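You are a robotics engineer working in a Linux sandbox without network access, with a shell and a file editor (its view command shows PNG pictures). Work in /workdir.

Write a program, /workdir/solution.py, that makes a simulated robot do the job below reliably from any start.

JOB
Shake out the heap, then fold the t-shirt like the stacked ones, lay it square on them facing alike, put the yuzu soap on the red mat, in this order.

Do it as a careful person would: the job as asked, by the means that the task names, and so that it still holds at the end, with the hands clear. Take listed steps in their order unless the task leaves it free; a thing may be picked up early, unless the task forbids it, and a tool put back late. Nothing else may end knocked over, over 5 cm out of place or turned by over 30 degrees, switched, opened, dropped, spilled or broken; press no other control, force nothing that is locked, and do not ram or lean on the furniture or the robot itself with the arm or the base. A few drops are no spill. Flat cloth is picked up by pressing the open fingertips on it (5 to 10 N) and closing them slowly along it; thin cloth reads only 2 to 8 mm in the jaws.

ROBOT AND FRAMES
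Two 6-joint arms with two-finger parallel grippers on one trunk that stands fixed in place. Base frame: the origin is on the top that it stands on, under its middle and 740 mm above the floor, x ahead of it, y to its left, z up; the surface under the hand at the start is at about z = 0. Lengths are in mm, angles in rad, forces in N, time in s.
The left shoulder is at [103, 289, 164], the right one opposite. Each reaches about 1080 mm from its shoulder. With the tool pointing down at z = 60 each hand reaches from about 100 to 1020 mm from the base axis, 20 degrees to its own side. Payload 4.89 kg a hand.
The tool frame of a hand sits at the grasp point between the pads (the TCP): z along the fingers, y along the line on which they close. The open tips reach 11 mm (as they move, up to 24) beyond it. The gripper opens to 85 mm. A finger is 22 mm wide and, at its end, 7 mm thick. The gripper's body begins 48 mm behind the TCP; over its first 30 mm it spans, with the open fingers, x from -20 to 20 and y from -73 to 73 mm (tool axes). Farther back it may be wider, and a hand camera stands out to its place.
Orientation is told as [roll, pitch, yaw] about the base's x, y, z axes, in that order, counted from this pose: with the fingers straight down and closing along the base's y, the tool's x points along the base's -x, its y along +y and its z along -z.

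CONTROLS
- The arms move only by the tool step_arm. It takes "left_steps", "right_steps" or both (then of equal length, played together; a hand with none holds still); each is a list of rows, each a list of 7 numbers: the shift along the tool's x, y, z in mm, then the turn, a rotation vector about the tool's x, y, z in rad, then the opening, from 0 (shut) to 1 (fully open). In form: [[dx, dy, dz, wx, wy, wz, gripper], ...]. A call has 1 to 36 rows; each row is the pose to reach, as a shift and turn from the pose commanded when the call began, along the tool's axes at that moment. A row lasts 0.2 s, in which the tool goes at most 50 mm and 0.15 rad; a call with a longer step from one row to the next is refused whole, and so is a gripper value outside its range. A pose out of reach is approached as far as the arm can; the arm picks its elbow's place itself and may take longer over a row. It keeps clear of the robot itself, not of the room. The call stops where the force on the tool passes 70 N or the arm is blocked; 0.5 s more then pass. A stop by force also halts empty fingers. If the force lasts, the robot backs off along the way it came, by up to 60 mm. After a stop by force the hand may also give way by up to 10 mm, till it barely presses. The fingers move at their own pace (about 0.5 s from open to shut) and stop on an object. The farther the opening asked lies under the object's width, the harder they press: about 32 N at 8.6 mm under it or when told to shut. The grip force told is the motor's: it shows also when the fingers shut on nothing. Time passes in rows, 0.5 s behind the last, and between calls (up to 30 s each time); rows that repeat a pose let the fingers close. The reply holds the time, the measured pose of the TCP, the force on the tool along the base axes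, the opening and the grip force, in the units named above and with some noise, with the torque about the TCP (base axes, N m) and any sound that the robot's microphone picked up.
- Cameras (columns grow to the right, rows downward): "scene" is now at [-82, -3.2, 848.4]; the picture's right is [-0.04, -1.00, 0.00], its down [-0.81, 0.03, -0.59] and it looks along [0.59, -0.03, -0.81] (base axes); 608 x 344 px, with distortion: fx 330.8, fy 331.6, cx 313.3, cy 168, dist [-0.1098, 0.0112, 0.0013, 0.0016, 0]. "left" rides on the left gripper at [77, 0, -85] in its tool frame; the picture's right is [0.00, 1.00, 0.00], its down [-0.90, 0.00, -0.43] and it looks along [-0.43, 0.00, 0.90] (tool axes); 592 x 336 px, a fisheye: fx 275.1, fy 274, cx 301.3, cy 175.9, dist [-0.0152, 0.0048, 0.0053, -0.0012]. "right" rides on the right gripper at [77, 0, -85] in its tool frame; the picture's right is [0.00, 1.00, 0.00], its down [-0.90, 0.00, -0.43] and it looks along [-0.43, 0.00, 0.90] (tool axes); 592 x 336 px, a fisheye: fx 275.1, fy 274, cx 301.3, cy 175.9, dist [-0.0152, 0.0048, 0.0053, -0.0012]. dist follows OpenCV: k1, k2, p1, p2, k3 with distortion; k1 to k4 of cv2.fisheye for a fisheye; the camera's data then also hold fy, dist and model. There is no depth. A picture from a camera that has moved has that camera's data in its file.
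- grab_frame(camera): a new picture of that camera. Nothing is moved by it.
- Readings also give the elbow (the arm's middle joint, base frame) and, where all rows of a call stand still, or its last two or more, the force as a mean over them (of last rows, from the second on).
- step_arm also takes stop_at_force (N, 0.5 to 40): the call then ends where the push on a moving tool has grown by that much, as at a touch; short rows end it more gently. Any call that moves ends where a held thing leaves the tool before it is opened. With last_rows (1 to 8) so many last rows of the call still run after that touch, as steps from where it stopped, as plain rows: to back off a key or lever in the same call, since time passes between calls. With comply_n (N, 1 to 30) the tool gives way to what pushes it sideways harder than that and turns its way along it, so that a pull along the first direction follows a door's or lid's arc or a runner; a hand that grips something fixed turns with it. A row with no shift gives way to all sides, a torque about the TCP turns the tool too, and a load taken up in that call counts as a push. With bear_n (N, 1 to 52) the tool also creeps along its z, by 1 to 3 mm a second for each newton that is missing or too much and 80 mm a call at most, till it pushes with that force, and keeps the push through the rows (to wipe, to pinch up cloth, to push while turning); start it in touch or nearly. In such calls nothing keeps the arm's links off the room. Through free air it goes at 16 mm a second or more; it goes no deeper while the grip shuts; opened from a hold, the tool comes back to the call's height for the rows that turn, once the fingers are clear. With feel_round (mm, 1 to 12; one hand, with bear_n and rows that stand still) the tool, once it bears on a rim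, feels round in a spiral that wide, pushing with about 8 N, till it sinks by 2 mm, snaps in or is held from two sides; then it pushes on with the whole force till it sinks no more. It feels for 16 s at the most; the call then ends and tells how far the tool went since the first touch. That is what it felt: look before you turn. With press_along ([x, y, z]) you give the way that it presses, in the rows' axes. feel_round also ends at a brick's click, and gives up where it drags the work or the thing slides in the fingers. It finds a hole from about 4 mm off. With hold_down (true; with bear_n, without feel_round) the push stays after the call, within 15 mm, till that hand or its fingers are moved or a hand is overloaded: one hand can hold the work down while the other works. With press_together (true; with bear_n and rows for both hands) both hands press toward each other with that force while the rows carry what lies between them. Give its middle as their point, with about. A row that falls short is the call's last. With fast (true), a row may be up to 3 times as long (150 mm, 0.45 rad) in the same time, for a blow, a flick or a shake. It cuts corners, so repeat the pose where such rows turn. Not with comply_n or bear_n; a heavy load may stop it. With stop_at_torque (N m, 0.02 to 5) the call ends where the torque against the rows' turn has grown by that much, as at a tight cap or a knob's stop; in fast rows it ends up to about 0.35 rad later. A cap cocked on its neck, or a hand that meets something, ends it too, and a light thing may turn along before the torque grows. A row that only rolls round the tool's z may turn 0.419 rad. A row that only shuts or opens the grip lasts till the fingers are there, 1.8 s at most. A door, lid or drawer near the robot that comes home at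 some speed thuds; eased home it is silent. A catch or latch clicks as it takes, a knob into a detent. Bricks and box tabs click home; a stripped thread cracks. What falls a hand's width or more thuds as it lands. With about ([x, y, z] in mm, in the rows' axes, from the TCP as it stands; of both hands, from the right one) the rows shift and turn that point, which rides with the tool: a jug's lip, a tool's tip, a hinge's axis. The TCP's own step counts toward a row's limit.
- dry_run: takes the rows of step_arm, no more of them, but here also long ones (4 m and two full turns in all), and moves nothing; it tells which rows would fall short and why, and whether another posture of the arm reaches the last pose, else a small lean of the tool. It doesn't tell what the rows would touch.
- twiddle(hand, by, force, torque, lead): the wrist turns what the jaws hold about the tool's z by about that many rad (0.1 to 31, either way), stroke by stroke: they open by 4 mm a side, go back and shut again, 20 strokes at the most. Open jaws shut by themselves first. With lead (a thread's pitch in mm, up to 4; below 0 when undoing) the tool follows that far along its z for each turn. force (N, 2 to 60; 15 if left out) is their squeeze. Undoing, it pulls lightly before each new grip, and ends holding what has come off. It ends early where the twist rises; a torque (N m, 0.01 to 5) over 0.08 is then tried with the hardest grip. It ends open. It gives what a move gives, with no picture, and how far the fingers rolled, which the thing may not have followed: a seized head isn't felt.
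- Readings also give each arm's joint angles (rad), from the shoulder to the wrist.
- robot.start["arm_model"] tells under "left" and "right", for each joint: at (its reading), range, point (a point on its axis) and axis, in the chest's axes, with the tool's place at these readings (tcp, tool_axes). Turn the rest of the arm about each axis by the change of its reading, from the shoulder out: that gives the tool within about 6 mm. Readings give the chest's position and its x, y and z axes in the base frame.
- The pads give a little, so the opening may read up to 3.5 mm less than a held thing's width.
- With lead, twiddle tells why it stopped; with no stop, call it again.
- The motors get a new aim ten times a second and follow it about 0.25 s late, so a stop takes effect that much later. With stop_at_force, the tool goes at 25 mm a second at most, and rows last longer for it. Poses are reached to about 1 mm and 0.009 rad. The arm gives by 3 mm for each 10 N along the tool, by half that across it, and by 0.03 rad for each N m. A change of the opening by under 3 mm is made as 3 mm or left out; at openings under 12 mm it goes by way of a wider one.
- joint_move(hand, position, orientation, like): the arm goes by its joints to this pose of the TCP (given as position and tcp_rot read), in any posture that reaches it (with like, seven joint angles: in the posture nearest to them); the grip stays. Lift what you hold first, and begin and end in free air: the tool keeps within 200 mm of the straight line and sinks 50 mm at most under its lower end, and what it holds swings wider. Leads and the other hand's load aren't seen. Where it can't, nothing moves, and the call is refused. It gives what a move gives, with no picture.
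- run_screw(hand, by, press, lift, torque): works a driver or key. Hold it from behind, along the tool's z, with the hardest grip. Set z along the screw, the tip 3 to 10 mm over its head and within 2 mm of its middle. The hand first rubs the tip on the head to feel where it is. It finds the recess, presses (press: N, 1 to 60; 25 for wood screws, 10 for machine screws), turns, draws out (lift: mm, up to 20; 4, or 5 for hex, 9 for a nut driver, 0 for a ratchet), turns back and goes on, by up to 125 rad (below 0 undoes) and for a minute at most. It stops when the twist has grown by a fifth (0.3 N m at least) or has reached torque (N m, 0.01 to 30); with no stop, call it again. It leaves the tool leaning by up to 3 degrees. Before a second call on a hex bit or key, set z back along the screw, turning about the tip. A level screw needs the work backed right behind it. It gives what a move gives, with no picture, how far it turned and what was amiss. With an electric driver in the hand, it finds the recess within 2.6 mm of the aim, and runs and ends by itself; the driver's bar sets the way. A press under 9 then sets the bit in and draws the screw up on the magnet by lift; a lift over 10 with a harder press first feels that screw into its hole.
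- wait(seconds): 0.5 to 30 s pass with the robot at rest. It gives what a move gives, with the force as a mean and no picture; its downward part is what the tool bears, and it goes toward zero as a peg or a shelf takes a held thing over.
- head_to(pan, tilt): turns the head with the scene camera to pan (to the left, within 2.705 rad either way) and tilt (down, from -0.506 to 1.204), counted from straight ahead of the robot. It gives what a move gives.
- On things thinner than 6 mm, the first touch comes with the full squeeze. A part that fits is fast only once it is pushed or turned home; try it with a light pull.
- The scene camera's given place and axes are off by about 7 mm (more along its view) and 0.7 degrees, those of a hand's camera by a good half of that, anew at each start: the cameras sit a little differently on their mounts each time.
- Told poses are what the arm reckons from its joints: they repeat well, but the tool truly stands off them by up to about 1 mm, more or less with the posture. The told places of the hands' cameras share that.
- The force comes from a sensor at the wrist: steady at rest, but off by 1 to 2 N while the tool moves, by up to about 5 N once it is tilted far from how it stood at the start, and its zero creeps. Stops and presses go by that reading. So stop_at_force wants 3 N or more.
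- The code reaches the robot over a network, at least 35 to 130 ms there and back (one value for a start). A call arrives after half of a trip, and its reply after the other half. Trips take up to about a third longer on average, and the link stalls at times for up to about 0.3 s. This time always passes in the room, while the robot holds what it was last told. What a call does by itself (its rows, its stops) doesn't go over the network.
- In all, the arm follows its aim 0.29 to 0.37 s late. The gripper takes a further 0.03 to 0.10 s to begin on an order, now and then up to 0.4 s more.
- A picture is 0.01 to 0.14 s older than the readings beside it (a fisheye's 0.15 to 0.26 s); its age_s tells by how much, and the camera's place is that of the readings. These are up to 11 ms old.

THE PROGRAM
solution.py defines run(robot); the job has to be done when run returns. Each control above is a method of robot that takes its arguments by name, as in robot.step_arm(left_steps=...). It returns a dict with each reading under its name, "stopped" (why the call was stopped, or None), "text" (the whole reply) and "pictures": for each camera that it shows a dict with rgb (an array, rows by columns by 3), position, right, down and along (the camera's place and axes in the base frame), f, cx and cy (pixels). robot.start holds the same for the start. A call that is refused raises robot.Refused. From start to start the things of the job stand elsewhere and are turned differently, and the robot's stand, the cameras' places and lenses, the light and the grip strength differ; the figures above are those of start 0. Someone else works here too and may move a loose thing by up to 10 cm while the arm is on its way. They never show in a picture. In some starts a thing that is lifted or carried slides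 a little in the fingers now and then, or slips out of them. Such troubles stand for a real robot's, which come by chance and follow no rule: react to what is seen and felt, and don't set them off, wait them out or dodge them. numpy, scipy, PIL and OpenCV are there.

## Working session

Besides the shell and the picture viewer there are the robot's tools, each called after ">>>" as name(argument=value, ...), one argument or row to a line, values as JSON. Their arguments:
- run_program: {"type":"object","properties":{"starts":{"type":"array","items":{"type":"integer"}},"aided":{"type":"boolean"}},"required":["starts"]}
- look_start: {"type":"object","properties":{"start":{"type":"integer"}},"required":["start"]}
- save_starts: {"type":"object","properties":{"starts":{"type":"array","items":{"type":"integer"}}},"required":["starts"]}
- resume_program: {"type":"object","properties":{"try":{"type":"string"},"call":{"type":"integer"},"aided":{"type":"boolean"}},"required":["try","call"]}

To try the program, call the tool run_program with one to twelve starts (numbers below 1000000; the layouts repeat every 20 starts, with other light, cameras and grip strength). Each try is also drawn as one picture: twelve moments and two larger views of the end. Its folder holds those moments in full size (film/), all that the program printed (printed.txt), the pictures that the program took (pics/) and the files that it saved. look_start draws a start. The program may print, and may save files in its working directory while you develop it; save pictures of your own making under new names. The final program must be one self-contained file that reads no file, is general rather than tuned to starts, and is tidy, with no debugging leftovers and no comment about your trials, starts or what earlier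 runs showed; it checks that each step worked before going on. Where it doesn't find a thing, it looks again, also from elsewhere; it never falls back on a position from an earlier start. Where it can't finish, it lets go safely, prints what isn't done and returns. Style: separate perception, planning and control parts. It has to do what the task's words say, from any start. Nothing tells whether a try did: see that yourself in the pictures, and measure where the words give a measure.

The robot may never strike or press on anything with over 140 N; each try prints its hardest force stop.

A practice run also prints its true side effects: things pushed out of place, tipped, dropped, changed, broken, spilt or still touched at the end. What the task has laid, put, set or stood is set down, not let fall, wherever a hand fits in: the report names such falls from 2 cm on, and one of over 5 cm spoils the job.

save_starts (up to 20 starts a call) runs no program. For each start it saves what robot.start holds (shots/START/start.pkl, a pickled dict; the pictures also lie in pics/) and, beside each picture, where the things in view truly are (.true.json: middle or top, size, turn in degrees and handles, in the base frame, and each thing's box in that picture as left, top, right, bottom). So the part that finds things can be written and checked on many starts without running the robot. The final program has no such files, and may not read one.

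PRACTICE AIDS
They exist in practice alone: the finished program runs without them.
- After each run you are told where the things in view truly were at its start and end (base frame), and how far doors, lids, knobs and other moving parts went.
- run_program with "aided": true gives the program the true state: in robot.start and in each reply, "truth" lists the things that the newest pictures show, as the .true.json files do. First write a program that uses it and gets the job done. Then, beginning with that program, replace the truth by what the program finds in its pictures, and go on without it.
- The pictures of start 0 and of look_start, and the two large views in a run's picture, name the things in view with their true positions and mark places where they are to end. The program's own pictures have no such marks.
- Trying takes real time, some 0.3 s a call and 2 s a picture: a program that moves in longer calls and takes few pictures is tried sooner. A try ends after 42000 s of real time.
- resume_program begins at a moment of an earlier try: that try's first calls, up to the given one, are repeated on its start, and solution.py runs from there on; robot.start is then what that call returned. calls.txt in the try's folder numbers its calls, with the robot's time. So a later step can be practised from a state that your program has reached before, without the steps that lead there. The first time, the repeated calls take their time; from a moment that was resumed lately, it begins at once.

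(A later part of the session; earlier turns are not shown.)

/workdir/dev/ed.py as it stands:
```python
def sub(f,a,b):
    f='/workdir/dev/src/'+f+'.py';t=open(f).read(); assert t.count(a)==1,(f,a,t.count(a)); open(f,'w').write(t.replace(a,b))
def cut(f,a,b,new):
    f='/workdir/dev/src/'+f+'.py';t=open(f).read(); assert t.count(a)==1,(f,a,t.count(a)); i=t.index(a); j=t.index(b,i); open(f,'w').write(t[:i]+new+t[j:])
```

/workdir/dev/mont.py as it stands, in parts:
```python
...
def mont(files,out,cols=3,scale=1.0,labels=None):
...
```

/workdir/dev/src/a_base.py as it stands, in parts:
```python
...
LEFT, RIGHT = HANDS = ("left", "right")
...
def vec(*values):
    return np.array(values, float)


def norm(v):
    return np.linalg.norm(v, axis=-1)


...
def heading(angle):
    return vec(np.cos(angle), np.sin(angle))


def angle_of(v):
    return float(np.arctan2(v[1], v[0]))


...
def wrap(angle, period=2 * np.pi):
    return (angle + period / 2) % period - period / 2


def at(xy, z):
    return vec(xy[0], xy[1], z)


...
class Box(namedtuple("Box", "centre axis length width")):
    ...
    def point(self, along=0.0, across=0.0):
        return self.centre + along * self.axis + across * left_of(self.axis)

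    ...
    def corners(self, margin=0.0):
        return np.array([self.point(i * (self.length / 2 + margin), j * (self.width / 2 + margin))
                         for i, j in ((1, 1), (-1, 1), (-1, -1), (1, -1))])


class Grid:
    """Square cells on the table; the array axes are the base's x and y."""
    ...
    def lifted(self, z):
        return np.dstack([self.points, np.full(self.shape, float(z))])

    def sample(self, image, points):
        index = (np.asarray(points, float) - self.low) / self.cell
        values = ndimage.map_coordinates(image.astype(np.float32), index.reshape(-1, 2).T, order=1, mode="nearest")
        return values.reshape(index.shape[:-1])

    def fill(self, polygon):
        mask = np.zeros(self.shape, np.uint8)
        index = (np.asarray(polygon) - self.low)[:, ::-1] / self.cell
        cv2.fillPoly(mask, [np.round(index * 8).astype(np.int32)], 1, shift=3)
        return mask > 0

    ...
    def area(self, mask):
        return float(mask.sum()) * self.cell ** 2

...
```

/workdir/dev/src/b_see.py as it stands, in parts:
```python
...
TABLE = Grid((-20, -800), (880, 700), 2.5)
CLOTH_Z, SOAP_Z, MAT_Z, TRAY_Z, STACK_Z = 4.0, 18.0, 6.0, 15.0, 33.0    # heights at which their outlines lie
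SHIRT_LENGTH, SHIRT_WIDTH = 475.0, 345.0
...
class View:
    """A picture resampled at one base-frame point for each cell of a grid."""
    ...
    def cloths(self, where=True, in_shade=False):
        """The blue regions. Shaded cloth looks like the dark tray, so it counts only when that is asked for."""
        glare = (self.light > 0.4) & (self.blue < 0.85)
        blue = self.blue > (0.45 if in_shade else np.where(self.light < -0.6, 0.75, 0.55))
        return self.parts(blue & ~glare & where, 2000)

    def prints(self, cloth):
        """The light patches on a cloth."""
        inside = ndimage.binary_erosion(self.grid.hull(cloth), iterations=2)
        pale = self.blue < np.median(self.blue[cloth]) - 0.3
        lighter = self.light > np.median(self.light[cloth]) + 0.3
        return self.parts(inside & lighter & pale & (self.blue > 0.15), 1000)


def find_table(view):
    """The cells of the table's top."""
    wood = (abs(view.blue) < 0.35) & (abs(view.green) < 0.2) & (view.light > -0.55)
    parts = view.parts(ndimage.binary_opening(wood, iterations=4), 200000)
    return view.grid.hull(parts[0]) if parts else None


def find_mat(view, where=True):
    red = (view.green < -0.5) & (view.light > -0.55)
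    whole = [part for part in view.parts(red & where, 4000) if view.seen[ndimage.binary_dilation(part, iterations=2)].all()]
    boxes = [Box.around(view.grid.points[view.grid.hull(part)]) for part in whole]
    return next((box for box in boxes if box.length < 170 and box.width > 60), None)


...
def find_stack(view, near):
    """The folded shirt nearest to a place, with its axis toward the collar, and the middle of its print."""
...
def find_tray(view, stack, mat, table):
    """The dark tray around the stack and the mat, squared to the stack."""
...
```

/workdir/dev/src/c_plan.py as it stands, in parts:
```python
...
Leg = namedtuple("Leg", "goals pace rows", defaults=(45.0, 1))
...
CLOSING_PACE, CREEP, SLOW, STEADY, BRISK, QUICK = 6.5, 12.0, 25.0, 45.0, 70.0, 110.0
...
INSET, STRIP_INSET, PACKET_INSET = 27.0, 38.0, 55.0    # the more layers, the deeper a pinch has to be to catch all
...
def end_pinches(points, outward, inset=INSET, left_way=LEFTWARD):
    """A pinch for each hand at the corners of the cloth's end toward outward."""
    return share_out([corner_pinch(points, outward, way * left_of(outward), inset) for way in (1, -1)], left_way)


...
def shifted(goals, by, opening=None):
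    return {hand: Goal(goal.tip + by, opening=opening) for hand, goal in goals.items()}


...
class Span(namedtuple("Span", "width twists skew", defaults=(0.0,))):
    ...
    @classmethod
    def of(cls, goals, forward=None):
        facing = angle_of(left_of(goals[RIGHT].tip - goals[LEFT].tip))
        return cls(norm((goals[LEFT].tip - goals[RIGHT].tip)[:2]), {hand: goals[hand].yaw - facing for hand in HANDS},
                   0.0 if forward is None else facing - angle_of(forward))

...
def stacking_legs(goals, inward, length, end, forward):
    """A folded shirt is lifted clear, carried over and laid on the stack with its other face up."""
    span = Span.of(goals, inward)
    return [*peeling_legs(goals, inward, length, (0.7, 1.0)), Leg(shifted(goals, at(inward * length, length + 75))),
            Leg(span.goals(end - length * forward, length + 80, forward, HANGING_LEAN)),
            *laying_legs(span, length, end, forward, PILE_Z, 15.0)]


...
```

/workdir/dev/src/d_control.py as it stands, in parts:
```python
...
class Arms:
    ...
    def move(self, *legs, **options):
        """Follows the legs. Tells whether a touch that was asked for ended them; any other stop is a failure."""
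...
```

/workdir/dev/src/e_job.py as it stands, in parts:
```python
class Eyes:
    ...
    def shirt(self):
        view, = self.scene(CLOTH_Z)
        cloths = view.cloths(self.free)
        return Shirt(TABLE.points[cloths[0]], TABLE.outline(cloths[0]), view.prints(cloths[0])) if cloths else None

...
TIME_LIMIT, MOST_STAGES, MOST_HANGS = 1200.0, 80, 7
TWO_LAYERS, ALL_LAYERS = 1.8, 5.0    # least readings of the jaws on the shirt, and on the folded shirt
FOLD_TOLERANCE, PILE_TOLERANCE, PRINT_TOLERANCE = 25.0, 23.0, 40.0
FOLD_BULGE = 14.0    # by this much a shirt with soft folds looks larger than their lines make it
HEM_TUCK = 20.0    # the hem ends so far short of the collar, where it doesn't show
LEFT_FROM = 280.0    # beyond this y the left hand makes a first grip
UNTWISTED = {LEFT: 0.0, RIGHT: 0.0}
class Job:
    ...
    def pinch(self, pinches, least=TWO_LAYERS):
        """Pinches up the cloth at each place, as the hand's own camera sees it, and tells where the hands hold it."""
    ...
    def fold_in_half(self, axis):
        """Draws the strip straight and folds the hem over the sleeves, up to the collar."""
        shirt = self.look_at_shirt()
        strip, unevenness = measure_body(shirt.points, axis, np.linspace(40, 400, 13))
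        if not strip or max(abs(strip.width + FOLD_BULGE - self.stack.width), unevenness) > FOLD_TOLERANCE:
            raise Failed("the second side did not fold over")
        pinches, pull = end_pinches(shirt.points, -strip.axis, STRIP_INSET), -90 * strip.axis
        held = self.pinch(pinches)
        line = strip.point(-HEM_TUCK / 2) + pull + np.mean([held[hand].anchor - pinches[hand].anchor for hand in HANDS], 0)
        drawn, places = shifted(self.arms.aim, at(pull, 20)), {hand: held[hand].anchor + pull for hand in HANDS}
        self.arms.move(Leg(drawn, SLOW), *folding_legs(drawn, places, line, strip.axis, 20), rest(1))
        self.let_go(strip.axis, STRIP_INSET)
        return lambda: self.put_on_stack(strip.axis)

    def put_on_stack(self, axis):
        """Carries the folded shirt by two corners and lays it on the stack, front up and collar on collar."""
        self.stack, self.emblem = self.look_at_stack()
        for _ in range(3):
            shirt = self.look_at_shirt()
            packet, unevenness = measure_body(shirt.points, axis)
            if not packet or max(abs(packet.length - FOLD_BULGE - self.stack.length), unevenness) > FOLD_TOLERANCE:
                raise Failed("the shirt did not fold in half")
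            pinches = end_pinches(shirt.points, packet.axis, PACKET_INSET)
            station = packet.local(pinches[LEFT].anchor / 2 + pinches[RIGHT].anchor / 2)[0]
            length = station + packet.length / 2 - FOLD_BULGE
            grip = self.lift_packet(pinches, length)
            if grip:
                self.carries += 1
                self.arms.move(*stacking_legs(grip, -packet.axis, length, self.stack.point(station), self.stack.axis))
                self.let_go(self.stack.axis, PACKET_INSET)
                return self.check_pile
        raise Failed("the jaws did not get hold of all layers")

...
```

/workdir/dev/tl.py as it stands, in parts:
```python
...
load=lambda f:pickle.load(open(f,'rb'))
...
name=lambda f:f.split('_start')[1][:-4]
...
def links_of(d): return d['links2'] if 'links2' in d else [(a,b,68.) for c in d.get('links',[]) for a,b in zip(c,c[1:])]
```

```bash
cd /workdir/dev; python3 - <<'E'
from ed import *
sub('c_plan','0.0 if forward is None else facing - angle_of(forward))','0.0 if inward is None else wrap(angle_of(inward) - facing))')
sub('c_plan','''    def of(cls, goals, forward=None):
''','''    def of(cls, goals, inward=None):
        """With the way in which the cloth lies from the hands, the skew is that which it needs once it is turned over."""
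''')
sub('e_job','FOLD_BULGE = 14.0','FOLD_BULGE = 7.0')
sub('e_job','''HEM_TUCK = 20.0    # the hem ends so far short of the collar, where it doesn't show
''','''HEM_TUCK = 26.0    # the hem is aimed so far short of the collar, so that it doesn't show
LANDING_LAG = vec(6, 4)    # a shirt that is laid on the stack ends so far behind and to the right of its aim
''')
cut('e_job','        pinches, pull = end_pinches(','        self.arms.move(Leg(drawn, SLOW)','''        held, pull = self.pinch(end_pinches(shirt.points, -strip.axis, STRIP_INSET)), -90 * strip.axis
        drawn, places = shifted(self.arms.aim, at(pull, 20)), {hand: held[hand].anchor + pull for hand in HANDS}
        line = (places[LEFT] + places[RIGHT]) / 2 + ((SHIRT_LENGTH - HEM_TUCK) / 2 - STRIP_INSET) * strip.axis
''')
sub('e_job','''                self.arms.move(*stacking_legs(grip, -packet.axis, length, self.stack.point(station), self.stack.axis))
''','''                end = self.stack.point(*LANDING_LAG + (station, 0))
                self.arms.move(*stacking_legs(grip, -packet.axis, length, end, self.stack.axis))
''')
E
grep "fold_in_half" ../runs/020_start61/log.txt | cut -c1-200; cd ..; for d in runs/020_*; do echo -n "${d##*_} "; grep -h "\.pinch " $d/log.txt | grep -oE "[lr]:\[[^]]*\] F\[[^]]*\] w[0-9.]+ g[0-9]+" | awk '{w=substr($(NF-1),2)+0; g=substr($NF,2)+0; if (w<13) printf "%s%s/%s ", substr($1,1,1), w, g}' | cut -c1-600; echo; done
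```

```text
  t=258.8 real=3821 fold_in_half.look_at_shirt l:[399. 340. 421.] F[ 0. -0.  0.] w29.9 g0 r:[ 400. -130.  423.] F[-0.  0.  0.] w29.9 g0 
PIC d069_fold_in_half.look_at_shirt_scene
  t=261.4 real=3827 fold_in_half.pinch l:[671. 170. 109.] F[0. 0. 1.] w56.1 g0 r:[672.   8. 109.] F[0. 0. 1.] w56.1 g0 
PIC d070_fold_in_half.pinch_left
PIC d071_fold_in_half.pinch_right
  t=263.5 real=3859 fold_in_half.pinch l:[678. 175.  24.] F[-1. -0.  6.] w56.8 g1 r:[677.  10.  23.] F[-1. -0.  6.] w56.8 g2 
  t=266.4 real=3935 fold_in_half.pinch l:[657. 174.  26.] F[ 0. -1.  5.] w7.5 g8 r:[657.  10.  26.] F[2. 0. 4.] w7.5 g7 
  t=273.2 real=4171 fold_in_half.pinch l:[658. 174.  28.] F[-2. -1.  3.] w5.1 g23 r:[657.  11.  27.] F[0. 1. 1.] w6.1 g13 
  t=279.1 real=4360 fold_in_half.pinch l:[658. 174.  28.] F[-2. -1.  3.] w5.1 g22 r:[657.  11.  27.] F[0. 1. 1.] w6.1 g13 
  t=285.0 real=4462 fold_in_half.pinch l:[658. 174.  28.] F[-1. -1.  3.] w5.1 g23 r:[657.  11.  26.] F[0. 0. 2.] w6.1 g12 
PIC d072_fold_in_half+held_left
PIC d073_fold_in_half+held_right
  t=290.9 real=4653 fold_in_half l:[338. 168.  44.] F[ 1.  0. -0.] w4.8 g23 r:[346.   5.  44.] F[-0. -0.  2.] w5.1 g22 
PIC d074_fold_in_half.let_go+down_scene
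PIC d075_fold_in_half.let_go+down_left
PIC d076_fold_in_half.let_go+down_right
  t=293.4 real=4726 fold_in_half.let_go l:[305. 167. 152.] F[-1. -0.  0.] w29.9 g0 r:[311.   4. 153.] F[0. 0. 0.] w30.3 g0 
start60 r4.5/41 r3.9/40 r3.9/40 l2.4/43 r3.9/40 l2.4/44 l2.4/43 l2.4/43 r2.7/44 r2.4/43 r2.4/44 r2.4/44 l2.4/44 r2.4/44 l2.4/44 r2.7/44 l2.4/42 r2.4/35 l2.7/44 r2.7/44 l6.9/7 r2.4/44 l4.8/44 r2.4/43 l2.4/44 r3.6/44 l6.3/5 r7.2/8 l3.6/44 r5.1/44 l8.1/37 r7.5/42 

start61 r6.1/3 r3.7/23 r3.1/23 r3.1/22 l3.1/22 r3.1/23 l2.7/23 l2.7/23 l2.7/23 r4.1/4 l2.7/23 r3.1/23 r2.7/23 r2.7/22 r2.7/23 l4.4/23 r2.7/23 l3.1/22 r2.4/23 l2.7/23 r4.8/4 l2.7/23 r4.1/23 l3.1/23 r2.7/22 l6.1/4 r2.4/22 l4.4/23 r2.4/23 l4.8/2 r4.4/3 l2.4/22 r3.1/23 l7.5/8 r7.5/7 l5.1/23 r6.1/13 l5.1/22 r6.1/13 l5.1/23 r6.1/12 l7.5/21 r8.2/21 

start62 r7.2/4 r4.8/23 r4.3/23 r4.3/23 l3.6/23 r4.3/23 l3.1/23 l3.1/22 l3.1/23 r7.6/5 l3.1/23 r6/10 l3.1/23 r5.2/22 r2.9/23 r2.9/23 r2.9/22 l3.1/22 r2.9/23 l2.9/23 r2.4/19 l6.8/2 r3.6/20 l3.6/7 r3.6/20 l2.9/21 r3.6/20 l3.1/22 r3.1/22 l2.4/23 r3.1/23 l7.9/6 r7.2/5 l4.8/23 r4.8/23 l8.4/22 r8.8/19 

start63 r4.8/6 r3.5/45 r3.2/45 r3.2/45 l3.2/45 r3.2/44 l3.2/45 l3.2/45 l3.2/45 r5.1/5 l3.2/45 r3.2/44 l2.4/45 r3.2/46 l2.4/42 r2.9/35 l2.9/45 r2.9/44 l2.4/43 r3.5/6 l2.4/43 r2.4/45 l4.8/5 r6.1/6 l3.5/37 r4/44 l8/40 r8/26 

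start66 r6.3/3 r4.1/29 r3.7/29 r3.7/29 l5.5/4 r3.7/29 l3.3/29 r3.7/29 l3/29 l3/29 l3/29 r5.5/4 l3/29 r3/28 l3.3/28 r6.7/4 l3.3/29 r3.3/29 l2.2/29 r3/29 l3/28 r2.2/29 l2.2/28 r6.7/3 l2.2/29 r3.7/29 l5.9/7 r7/7 l3.7/29 r5.2/29 l8.1/24 r9.2/28 

start67 r3.7/41 r3.7/42 r3.7/42 l3.7/42 r3.7/42 l3.3/42 l3.3/42 l3.3/42 r2.2/42 l3/41 r3/42 l2.2/42 r3/31 l3/42 r2.2/41 l2.2/39 r3.7/33 l6.3/4 r8.1/5 l4.1/42 r4.1/42 l7.8/36 r7.8/32 

start68 r6/8 r4.3/41 r4.1/41 r4.1/41 l3.2/40 r4.1/41 l2.8/41 l2.8/41 l2.8/41 r2.4/40 l2.4/41 r6/4 l2.4/41 r4.3/26 l2.4/41 r2.4/41 l3.2/40 r2.8/5 l3.2/40 r2.4/41 l2.4/41 r2.8/41 l6.4/6 r6.4/11 l4.3/25 r4.3/40 l7.6/35 r8/22 

start69 r6.9/7 r5.6/15 r5.2/20 r4.3/20 r4.3/20 l5.6/3 r4.3/20 l3.2/20 r4.3/20 l3.2/20 l3.2/20 l3.2/19 r4.1/3 l3.2/20 r2.4/18 l6/5 r2.8/20 l3.6/5 r2.8/20 l3.2/17 r2.8/20 l2.4/20 r4.1/2 l2.4/20 r2.4/20 l4.8/2 r2.8/20 l2.8/20 r2.8/20 l4.3/20 r4.3/20 l7.6/19 r9.2/20 

start71 r4.3/6 r3.1/30 r3.1/30 r3.1/30 l2.7/43 r3.1/29 l2.7/43 l2.7/43 l2.7/43 r3.9/16 l3.9/6 r3.9/14 l2.7/30 r3.5/43 l2.3/38 r3.5/8 l2.3/40 r2.7/43 l2.3/42 r2/42 l2.7/9 r2.7/43 l2.3/43 r2.7/42 l3.9/43 r5.9/10 l3.9/43 r4.7/43 l8.2/22 r8.6/26 

start72 r5.9/8 r4.3/34 r4/34 r4/33 l5.2/8 r4/34 l3.6/34 r4/34 l3.6/34 l3.6/33 l3.6/34 r2.3/34 r2.3/34 r2.3/33 r2.3/34 l2.3/34 r2.3/34 l3.2/34 r2.3/34 l2.9/31 r5.2/6 l2.9/31 r2.9/34 l3.2/5 r2.3/33 l2.3/34 r2.3/34 l3.2/5 r2.9/11 l2.3/34 r2.3/34 l4/34 r6.8/8 l4/34 r4.3/34 l7.6/13 r7.6/19 l7.2/20 r7.6/19 

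start75 r3.6/35 r3.1/34 r3.1/35 l6.7/4 r3.1/35 l4.5/35 r3.1/35 l3.9/35 l3.9/35 l3.9/35 r2.5/35 l2.5/35 r2.8/28 l2.8/35 r2.5/35 l2.5/35 r2/35 l7.3/5 r7.3/8 l4.8/23 r4.5/35 l7.3/31 r8.1/34 r9.2/35 r3.1/35 r2.8/35 r2.8/35 l3.9/34 r2.8/35 l3.6/35 l3.6/35 l3.6/35 r2.8/31 r2.8/35 r2.8/35 r2.8/35 l2.5/34 r2.8/35 l2.5/35 r2.8/35 l2.8/35 r2.8/34 l2.8/34 r2.5/31 l2.5/32 r2.8/35 l5.9/5 r7.3/6 l3.9/35 r4.5/36 l7.6/29 r8.4/34 

start76 r6.3/4 r4.4/37 r4/37 r4/36 l2.7/37 r4/37 l2.7/36 l2.7/37 l2.7/37 r5.7/5 l2.7/37 r4/37 r2.7/37 r2.7/37 r2.7/37 l3.1/36 r2.7/37 l2.7/35 r2.7/23 l3.1/37 r2.7/37 l7.1/4 r3.6/37 l4.4/37 r3.6/37 l2.3/37 r3.1/37 l6.7/6 r6.1/6 l4.4/37 r4.4/37 l7.1/33 r6.7/32 
```

```bash
cd /workdir/dev; sed -i 's/TWO_LAYERS, ALL_LAYERS = 1.8, 5.0/TWO_LAYERS, ALL_LAYERS = 1.7, 5.0/' src/e_job.py; cat > stress.py <<'E'
from tl import *
rng=np.random.default_rng(int(sys.argv[1]));ims=[];labs=[];cnt={}
def aug(p):
    k=rng.uniform(-.08,.08);gain=np.exp(rng.uniform(-.25,.2));return {**p,'rgb':np.clip(p['rgb']*gain*np.exp([k,rng.uniform(-.03,.03),-k])+rng.normal(0,2,p['rgb'].shape),0,255).astype(np.uint8)}
def V(p,d,g,z): return View(p,g,g.lifted(z),links_of(d))
def survey(p,d):
    t=find_table(V(p,d,TABLE,0));m=t is not None and find_mat(V(p,d,TABLE,MAT_Z),t);s=m and find_stack(V(p,d,TABLE,STACK_Z),m.centre)
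    if not s: return None
    tr=find_tray(V(p,d,TABLE,TRAY_Z),s[0],m,t);survey.free=t&~TABLE.fill(tr.corners(5))
    return np.r_[m.centre,s[0].centre,tr.corners().ravel()/3,np.sqrt(TABLE.area(t))/5]
def stack(p,d):
    c=d['stack'][0];g=Grid(c-330,c+330,1.5);s=find_stack(V(p,d,g,STACK_Z),c);m=find_mat(V(p,d,g,MAT_Z))
    return np.r_[s[0].corners().ravel(),s[1],m.centre]*2 if s and m else None
def mask(p,d):
    v=V(p,d,TABLE,CLOTH_Z);c=v.cloths(TABLE.sample(survey.free,TABLE.points-d['err'][:2])*(TABLE.points[...,0]>110)>.5)
    if not c: return None
    P=TABLE.points[c[0]];return np.r_[[(P@heading(a)).max() for a in np.arange(12)*np.pi/6],np.sqrt(TABLE.area(c[0]))*2,20*bool(v.prints(c[0]))*flat]
def near(p,d):
    c=np.array(d['reading'][cam+'_position'][:2]);g=Grid(c-110,c+110,1.5);v=V(p,d,g,CLOTH_Z);C=v.cloths(TABLE.sample(survey.free,g.points-E)>.5,in_shade=True)
    if not C: return None
    return vec(g.area(np.any(C,0)&(norm(g.points-c)<70))/50)
def hanging(p,d):
    g=Grid((0,-90),(500,310),2.5);v=View(p,g,g.lifted(430)[...,::-1],links_of(d));return vec(20*any(v.prints(c) for c in v.cloths()[:1]))
for run in sys.argv[2:]:
  for D in sorted(glob.glob(f'/workdir/runs/{run}_start*')):
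    for f in sorted(glob.glob(D+'/d*.pkl')):
        n=f[:-4];cam=n.split('_')[-1];flat='fold_sides' in n
        fn=survey if n.endswith('survey_scene') else stack if n.endswith('look_at_stack_right') else mask if n.endswith(('look_at_shirt_scene','trail_scene')) else near if '.pinch_' in n else hanging if n.endswith('by_hem_scene') else None
        if not fn or (fn is near and rng.random()<.5): continue
        d=load(f);p=aug(d['pic']);b,a=fn(p,d),fn(d['pic'],d)
        if cam=='scene':E=d['err'][:2]
        e=99 if a is None or b is None else abs(a-b).max();c=cnt.setdefault(fn.__name__,[0,0]);c[0]+=1
        if e>(25 if 'trail' in n else 9): c[1]+=1;ims.append(p['rgb'][...,::-1]);labs.append(f"{name(f)[:8]} {fn.__name__} e{e:.0f} {'origNone' if a is None else ''}")
print(cnt,labs);mont(ims[:30],f'/tmp/st{sys.argv[1]}.png',5,.6,labs[:30])
E
(python3 stress.py 1 020 > /tmp/o1 2>&1 & python3 stress.py 2 017 013 > /tmp/o2 2>&1; wait); cat /tmp/o1 /tmp/o2
```

```text
{'survey': [12, 0], 'stack': [38, 1], 'mask': [144, 0], 'near': [110, 0], 'hanging': [17, 0]} ['69/d078_ stack e99 ']
{'survey': [24, 0], 'stack': [80, 24], 'mask': [286, 0], 'near': [210, 0], 'hanging': [37, 0]} ['40/d082_ stack e16 ', '45/d078_ stack e99 ', '20/d083_ stack e99 origNone', '20/d084_ stack e99 ', '20/d085_ stack e99 origNone', '21/d065_ stack e99 origNone', '21/d066_ stack e99 origNone', '21/d067_ stack e99 origNone', '21/d068_ stack e99 origNone', '21/d069_ stack e99 origNone', '21/d070_ stack e99 origNone', '24/d083_ stack e99 origNone', '27/d068_ stack e99 origNone', '27/d069_ stack e99 origNone', '27/d070_ stack e99 origNone', '27/d071_ stack e99 origNone', '27/d072_ stack e99 origNone', '27/d073_ stack e99 origNone', '29/d080_ stack e99 origNone', '29/d081_ stack e99 origNone', '29/d082_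 stack e99 origNone', '35/d074_ stack e99 origNone', '35/d075_ stack e99 origNone', '35/d076_ stack e99 origNone']
```

```bash
cd /workdir/dev; wc -l src/*; cat build.sh; cat src/a_base* src/b_see*
```

```text
  152 src/a_base.py
  233 src/b_see.py
  242 src/c_plan.py
  188 src/d_control.py
  422 src/e_job.py
   77 src/x_dev.py
 1314 total
# build.sh final | build.sh dev 'dict(...)'
cd /workdir
python3 - "$@" <<'P'
import pickle,sys
t=''.join(open('dev/src/'+f+'.py').read() for f in 'a_base b_see c_plan d_control e_job'.split())
if sys.argv[1]=='dev':
    S={};import os
    for i in sorted(map(int,os.listdir('shots'))):
        s=pickle.load(open(f'shots/{i}/start.pkl','rb'));S[i]=s['left_position']+s['right_position']
    t+=open('dev/src/x_dev.py').read().replace('%STARTS%',str(S)).replace('%SETTINGS%',sys.argv[2])
open('solution.py','w').write(t)
P
"""Shakes out a heaped t-shirt, folds it like the stacked ones, lays it on them and puts the soap on the mat.

The parts are geometry, perception (pictures to measures), planning (measures to hand paths),
control (hand paths to robot calls) and the job, which strings them together and checks each step.
Lengths are in mm, angles in rad, and places in the base frame.
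"""
from collections import namedtuple

import cv2
import numpy as np
from scipy import ndimage
from scipy.spatial.transform import Rotation

LEFT, RIGHT = HANDS = ("left", "right")
OTHER = {LEFT: RIGHT, RIGHT: LEFT}
SIDE = {LEFT: 1.0, RIGHT: -1.0}


class Failed(Exception):
    """A step did not work; the message says what was seen or felt."""


# ---------------------------------------------------------------- geometry

def vec(*values):
    return np.array(values, float)


def norm(v):
    return np.linalg.norm(v, axis=-1)


def unit(v):
    return np.asarray(v, float) / max(norm(v), 1e-9)


def heading(angle):
    return vec(np.cos(angle), np.sin(angle))


def angle_of(v):
    return float(np.arctan2(v[1], v[0]))


def left_of(v):
    return vec(-v[1], v[0])


def wrap(angle, period=2 * np.pi):
    return (angle + period / 2) % period - period / 2


def at(xy, z):
    return vec(xy[0], xy[1], z)


AHEAD, LEFTWARD = vec(1, 0), vec(0, 1)
FULL_OPENING, FINGER_WIDTH, FINGER_THICKNESS, PAD_LENGTH = 85.0, 22.0, 7.0, 37.0


def tip_reach(opening):
    """How far the fingertips reach beyond the TCP at this opening."""
    return np.sqrt(57.15 ** 2 - (opening / 2 - 5) ** 2) - 33.0


class Box(namedtuple("Box", "centre axis length width")):
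    """A rectangle on the table; its length runs along the unit vector axis."""

    @classmethod
    def around(cls, points):
        """The smallest rectangle around the points, with the longer side as its length."""
        a, b, c, _ = cv2.boxPoints(cv2.minAreaRect(points.astype(np.float32))).astype(float)
        short, long = sorted((b - a, c - b), key=norm)
        return cls((a + c) / 2, unit(long), norm(long), norm(short))

    def point(self, along=0.0, across=0.0):
        return self.centre + along * self.axis + across * left_of(self.axis)

    def local(self, points):
        """Points as (along, across) from the centre."""
        return (points - self.centre) @ np.stack([self.axis, left_of(self.axis)], -1)

    def corners(self, margin=0.0):
        return np.array([self.point(i * (self.length / 2 + margin), j * (self.width / 2 + margin))
                         for i, j in ((1, 1), (-1, 1), (-1, -1), (1, -1))])


class Grid:
    """Square cells on the table; the array axes are the base's x and y."""

    def __init__(self, low, high, cell):
        self.low, self.cell = np.asarray(low, float), cell
        axes = [np.arange(a, b, cell) for a, b in zip(self.low, high)]
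        self.points = np.stack(np.meshgrid(*axes, indexing="ij"), -1)
        self.shape = self.points.shape[:2]

    def lifted(self, z):
        return np.dstack([self.points, np.full(self.shape, float(z))])

    def sample(self, image, points):
        index = (np.asarray(points, float) - self.low) / self.cell
        values = ndimage.map_coordinates(image.astype(np.float32), index.reshape(-1, 2).T, order=1, mode="nearest")
        return values.reshape(index.shape[:-1])

    def fill(self, polygon):
        mask = np.zeros(self.shape, np.uint8)
        index = (np.asarray(polygon) - self.low)[:, ::-1] / self.cell
        cv2.fillPoly(mask, [np.round(index * 8).astype(np.int32)], 1, shift=3)
        return mask > 0

    def hull(self, mask):
        return self.fill(cv2.convexHull(self.points[mask].astype(np.float32))[:, 0])

    def outline(self, mask):
        """The outer edge of a region, as points in their order."""
        found, _ = cv2.findContours(mask.astype(np.uint8), cv2.RETR_EXTERNAL, cv2.CHAIN_APPROX_NONE)
        return max(found, key=len)[:, 0, ::-1] * self.cell + self.low

    def area(self, mask):
        return float(mask.sum()) * self.cell ** 2

    def regions(self, mask, least):
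        """The connected parts of a mask that cover at least so many square mm, largest first."""
        labels, count = ndimage.label(mask)
        areas = np.bincount(labels.ravel(), minlength=count + 1)[1:] * self.cell ** 2
        return [labels == i + 1 for i in np.argsort(-areas) if areas[i] >= least]


def camera_axes(picture):
    return np.array([picture["right"], picture["down"], picture["along"]], float)


def project(picture, points):
    """Pixels at which base-frame points show in a picture; far outside it where they can't."""
    x, y, z = np.moveaxis((np.asarray(points, float) - picture["position"]) @ camera_axes(picture).T, -1, 0)
    k = picture["dist"]
    if picture["model"] == "fisheye":
        radius = np.hypot(x, y) + 1e-9
        slant = np.arctan2(radius, z)
        scale = slant * np.polyval([k[3], k[2], k[1], k[0], 1.0], slant ** 2) / radius
        u, v, inside = x * scale, y * scale, slant < 1.0
    else:
        x, y = x / np.maximum(z, 1e-3), y / np.maximum(z, 1e-3)
        r2 = x * x + y * y
        scale = np.polyval([k[4], k[1], k[0], 1.0], r2)
        u = x * scale + 2 * k[2] * x * y + k[3] * (r2 + 2 * x * x)
        v = y * scale + 2 * k[3] * x * y + k[2] * (r2 + 2 * y * y)
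        inside = r2 < 2.6
    pixels = np.stack([picture["cx"] + picture["f"] * u, picture["cy"] + picture["fy"] * v], -1)
    return np.where(inside[..., None], pixels, -1000.0)


# -------------------------------------------------------------- perception

TABLE = Grid((-20, -800), (880, 700), 2.5)
CLOTH_Z, SOAP_Z, MAT_Z, TRAY_Z, STACK_Z = 4.0, 18.0, 6.0, 15.0, 33.0    # heights at which their outlines lie

SHIRT_LENGTH, SHIRT_WIDTH = 475.0, 345.0
HALF_SHIRT = np.array([(-235, 175), (48, 175), (50, 222), (140, 268), (207, 150), (235, 60)], float)
FLAT_SHIRT = np.vstack([HALF_SHIRT, [(222, 0)], HALF_SHIRT[::-1] * (1, -1)])    # its outline, hem to collar and back
HEM_CORNERS, SLEEVE_TIPS = (0, -1), (3, -4)

Shirt = namedtuple("Shirt", "points outline prints")
Lay = namedtuple("Lay", "match hem sleeves")
Corner = namedtuple("Corner", "place clearance from_crease")
Corner.__doc__ = """A corner of a doubled shirt; its clearance is how far it lies outside the other layer."""


def camera_error(picture, position, axes, opening):
    """How far a hand's camera sits from its told place, along its own axes. It shows in where the pads' edges appear."""
    inner, base = opening / 2 + 1, tip_reach(opening) - PAD_LENGTH
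    edges = ([(inner, base + z, 1, 0) for z in range(3, 34, 5)] + [(inner + 6, base + z, -1, 0) for z in range(3, 22, 5)]
             + [(inner + y, base, 0, 1.5) for y in (1.5, 2.5, 3.5, 4.5)])
    probes = position + np.array([(FINGER_WIDTH / 2, side * (y + onto * dy), z + onto * dz)
                                  for onto in (1, -1) for y, z, dy, dz in edges for side in (1, -1)]) @ axes.T
    errors = (np.array(list(np.ndindex(27, 27, 35))) - (13, 13, 17)) * (0.7, 0.7, 0.9)
    pixels = project(picture, probes - (errors @ camera_axes(picture))[:, None]).astype(np.float32)
    light = np.log(picture["rgb"].sum(-1, dtype=np.float32) + 20)
    on_pad, beside = np.hsplit(cv2.remap(light, pixels[..., 0], pixels[..., 1], cv2.INTER_LINEAR), 2)
    scores = np.clip(on_pad - beside, -0.4, 0.4).mean(1)
    return errors[scores > scores.max() - 0.01].mean(0) if scores.max() > 0.3 else np.zeros(3)


def hidden_by(links, eye, points):
    """Which of the points are hidden from the eye by round links, each given as (start, end, radius)."""
    rays = points[::2, ::2] - eye
    rays /= norm(rays)[..., None]
    hidden = np.zeros(rays.shape[:2], bool)
    for start, end, radius in links:
        for centre in np.linspace(start, end, 2 + int(1.4 * norm(end - start) / radius)) - eye:
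            hidden |= rays @ centre > np.sqrt(max(centre @ centre - radius ** 2, 0))
    return np.kron(hidden, np.ones((2, 2), bool))[:points.shape[0], :points.shape[1]]


def colour_maps(rgb):
    """Blueness, greenness and lightness as logarithms, counted from the wood in the same picture."""
    red, green, blue = np.moveaxis(cv2.GaussianBlur(rgb.astype(np.float32), (0, 0), 0.6) + 6.0, -1, 0)
    maps = np.log(np.dstack([blue / red, green / red, red + green + blue]))
    wood = (maps[..., 0] < -0.25) & (maps[..., 1] > -0.55) & (maps[..., 2] > np.percentile(maps[..., 2], 90) - 0.9)
    return maps - (np.median(maps[wood], 0) if wood.mean() > 0.02 else np.float32([-0.65, -0.31, 5.85]))


class View:
    """A picture resampled at one base-frame point for each cell of a grid."""

    def __init__(self, picture, grid, points, links=()):
        self.grid = grid
        pixels = project(picture, points).astype(np.float32)
        rows, columns = picture["rgb"].shape[:2]
        self.seen = ((pixels > 1) & (pixels < (columns - 2, rows - 2))).all(-1)
        self.seen &= ~hidden_by(links, np.asarray(picture["position"]), points)
        maps = cv2.remap(colour_maps(picture["rgb"]), pixels[..., 0], pixels[..., 1], cv2.INTER_LINEAR)
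        self.blue, self.green, self.light = np.moveaxis(maps, -1, 0)

    def parts(self, mask, least):
        """The regions of a mask without specks and holes, largest first."""
        clean = ndimage.binary_opening(mask & self.seen, iterations=2)
        return [ndimage.binary_fill_holes(region) for region in self.grid.regions(clean, least)]

    def contrast(self, channel, span=110.0):
        """A colour map less its surroundings."""
        step = int(span / 11 / self.grid.cell)
        around = ndimage.median_filter(np.where(self.seen, channel, 0)[::step, ::step], 11)
        return channel - cv2.resize(around, channel.shape[::-1])

    def cloths(self, where=True, in_shade=False):
        """The blue regions. Shaded cloth looks like the dark tray, so it counts only when that is asked for."""
        glare = (self.light > 0.4) & (self.blue < 0.85)
        blue = self.blue > (0.45 if in_shade else np.where(self.light < -0.6, 0.75, 0.55))
        return self.parts(blue & ~glare & where, 2000)

    def prints(self, cloth):
        """The light patches on a cloth."""
        inside = ndimage.binary_erosion(self.grid.hull(cloth), iterations=2)
        pale = self.blue < np.median(self.blue[cloth]) - 0.3
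        lighter = self.light > np.median(self.light[cloth]) + 0.3
        return self.parts(inside & lighter & pale & (self.blue > 0.15), 1000)


def find_table(view):
    """The cells of the table's top."""
    wood = (abs(view.blue) < 0.35) & (abs(view.green) < 0.2) & (view.light > -0.55)
    parts = view.parts(ndimage.binary_opening(wood, iterations=4), 200000)
    return view.grid.hull(parts[0]) if parts else None


def find_mat(view, where=True):
    red = (view.green < -0.5) & (view.light > -0.55)
    whole = [part for part in view.parts(red & where, 4000) if view.seen[ndimage.binary_dilation(part, iterations=2)].all()]
    boxes = [Box.around(view.grid.points[view.grid.hull(part)]) for part in whole]
    return next((box for box in boxes if box.length < 170 and box.width > 60), None)


def find_soap(view, where=True):
    """The soap is a small box with a pale label in a yellow frame; in glaring light the frame pales too."""
    def above(channel):
        return np.minimum(channel, view.contrast(channel))

    yellow, light = above(view.green - view.blue), view.contrast(view.light)
    frame = (yellow > 0.2 + 0.3 * np.maximum(-light, 0)) & (view.green > -0.35) & (light > -0.8)
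    label = (view.contrast(view.green) > 0.09) & (view.green > 0) & (light > 0.18) & (yellow > -0.6)
    body = ndimage.binary_fill_holes(ndimage.binary_closing((frame | label) & where, iterations=2))
    for part in view.parts(body, 1000):
        box = Box.around(view.grid.points[part])
        rim = ndimage.binary_dilation(part, iterations=2) & (yellow > 0.08) & (light > -0.05)
        if 45 < box.length < 105 and 22 < box.width < 80 and view.grid.area(rim) > 100:
            return box
    return None


def find_stack(view, near):
    """The folded shirt nearest to a place, with its axis toward the collar, and the middle of its print."""
    for cloth in sorted(view.cloths(), key=lambda part: norm(view.grid.points[part].mean(0) - near)):
        box, prints = Box.around(view.grid.points[cloth]), view.prints(cloth)
        if prints and view.grid.area(cloth) > 0.8 * box.length * box.width > 25000:
            emblem = view.grid.points[view.grid.hull(prints[0])].mean(0)
            along, across = box.local(emblem)
            if abs(across) > abs(along):
                box = Box(box.centre, left_of(box.axis), box.width, box.length)
            return box._replace(axis=-np.sign(box.local(emblem)[0]) * box.axis), emblem
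    return None


def find_tray(view, stack, mat, table):
    """The dark tray around the stack and the mat, squared to the stack."""
    dark = table & (view.light < -0.5) & (view.green > -0.3) & (view.blue > 0.08)
    under = view.grid.fill(stack.corners(15)) | view.grid.fill(mat.corners(20))
    part = next(part for part in view.parts(dark | under, 1) if (part & under).any())
    low, high = np.percentile(stack.local(view.grid.points[part]), (0.2, 99.8), axis=0)
    return Box(stack.point(*(low + high) / 2), stack.axis, *(high - low))


def extent(points, origin, outward, offsets=(-8.0, 0.0, 8.0)):
    """How far a cloth reaches from origin along outward, on lines set off to the left; -inf where it isn't met."""
    along, across = (points - origin) @ outward, (points - origin) @ left_of(outward)
    return np.array([along.max(where=abs(across - offset) < 2, initial=-np.inf) for offset in offsets])


def tip_of(points, direction):
    """The end of a cloth in a direction, and the way that this end points."""
    depth = points @ direction
    end = points[depth > depth.max() - 4]
    end = end[len(end) // 2]
    return end, unit(end - points[norm(points - end) < 50].mean(0))


def most_jutting(places, points, radius):
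    """Of some places on a cloth's outline, that which has the least cloth around it."""
    return places[(norm(places[:, None] - points[None, ::5]) < radius).sum(1).argmin()]


def fit_lay(shirt, forward):
    """A shirt that hung between the hands and was laid forward lies doubled along its front edge.

    The outline of a flat shirt is doubled in all ways to find the one that covers the same cells.
    """
    offsets, centre = np.linspace(-110, 110, 12), shirt.points.mean(0)
    slope, reach = np.polyfit(offsets, np.maximum(extent(shirt.points, centre, forward, offsets), 0), 1)
    crease = Box(centre + reach * forward, heading(angle_of(forward) - np.arctan(slope)), 0, 0)
    grid = Grid((-520, -400), (1, 400), 5.0)
    seen = grid.fill(crease.local(shirt.outline))

    def layers(slant, along, across):
        flat = FLAT_SHIRT @ np.stack([heading(slant), left_of(heading(slant))]) + (along, across)
        return flat, flat * (-1, 1)

    def cover(pose):
        return np.logical_or(*map(grid.fill, layers(*pose)))

    def match(pose):
        cells = cover(pose)
        return np.count_nonzero(cells & seen) / max(np.count_nonzero(cells | seen), 1)

    def improve(pose):
        for step in (1, 1, 0.5, 0.5, 0.25):
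            pose = max((pose + step * (np.array(way) - 1) * (0.06, 10, 10) for way in np.ndindex(3, 3, 3)), key=match)
        return pose

    middle = crease.local(centre)[1]
    poses = [vec(slant, along, middle - grid.points[cover((slant, along, 0))][:, 1].mean())
             for slant in np.linspace(-np.pi / 2, np.pi / 2, 25) for along in np.arange(-220, 230, 20)
             if along < 130 or abs(slant) < 0.6]
    best = max(map(improve, sorted(poses, key=match)[-6:]), key=match)
    flat, mirrored = layers(*best)
    corners = [Corner(crease.point(-abs(along), across),
                      -cv2.pointPolygonTest(flat.astype(np.float32), (along, across), True), abs(along))
               for along, across in mirrored]
    return Lay(match(best), [corners[i] for i in HEM_CORNERS], [corners[i] for i in SLEEVE_TIPS])


def measure_body(points, axis, stations=np.linspace(40, 200, 9)):
    """The box on the straight sides of a cloth, measured at stations from its rear end, and their unevenness."""
    centre = points.mean(0)
    for _ in range(3):
        rear = centre - axis * np.median(extent(points, centre, -axis, np.linspace(-80, 80, 9)))
        left = extent(points, rear, left_of(axis), -stations)
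        right = extent(points, rear, -left_of(axis), stations)
        if not np.isfinite([*rear, *left, *right]).all():
            return None, None
        slope, offset = np.polyfit(stations, (left - right) / 2, 1)
        rear, axis = rear + offset * left_of(axis), heading(angle_of(axis) + np.arctan(slope))
        length = np.percentile((points - rear) @ axis, 99.8)
        centre = rear + axis * length / 2
    return Box(centre, axis, length, np.median(left + right)), np.ptp(left + right)


def find_flat_body(shirt, tolerance):
    """The body's box if the shirt lies flat on its front, collar toward the robot, with both sleeves out."""
    body, unevenness = measure_body(shirt.points, -AHEAD)
    if not body or shirt.prints or max(SHIRT_LENGTH - body.length, abs(SHIRT_WIDTH - body.width), unevenness) > tolerance:
        return None
    along, across = body.local(shirt.points).T
    return body if min(across[along > 0].max(), -across[along > 0].min()) > body.width / 2 + 42 - tolerance else None


def find_neck(points, body):
    """The middle of the notch between the two corners of the collar."""
    offsets = np.arange(-110.0, 111.0, 2.5)
    top = ndimage.gaussian_filter1d(np.maximum(extent(points, body.centre, body.axis, offsets), 0), 2)
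    middles = offsets[abs(offsets) <= 40]
    notch = sum(weight * np.interp(middles + shift, offsets, top)
                for shift, weight in ((-58, 1), (-20, -1), (20, -1), (58, 1), (-90, -0.5), (90, -0.5)))
    return body.point(body.length / 2, middles[notch.argmax()])
```

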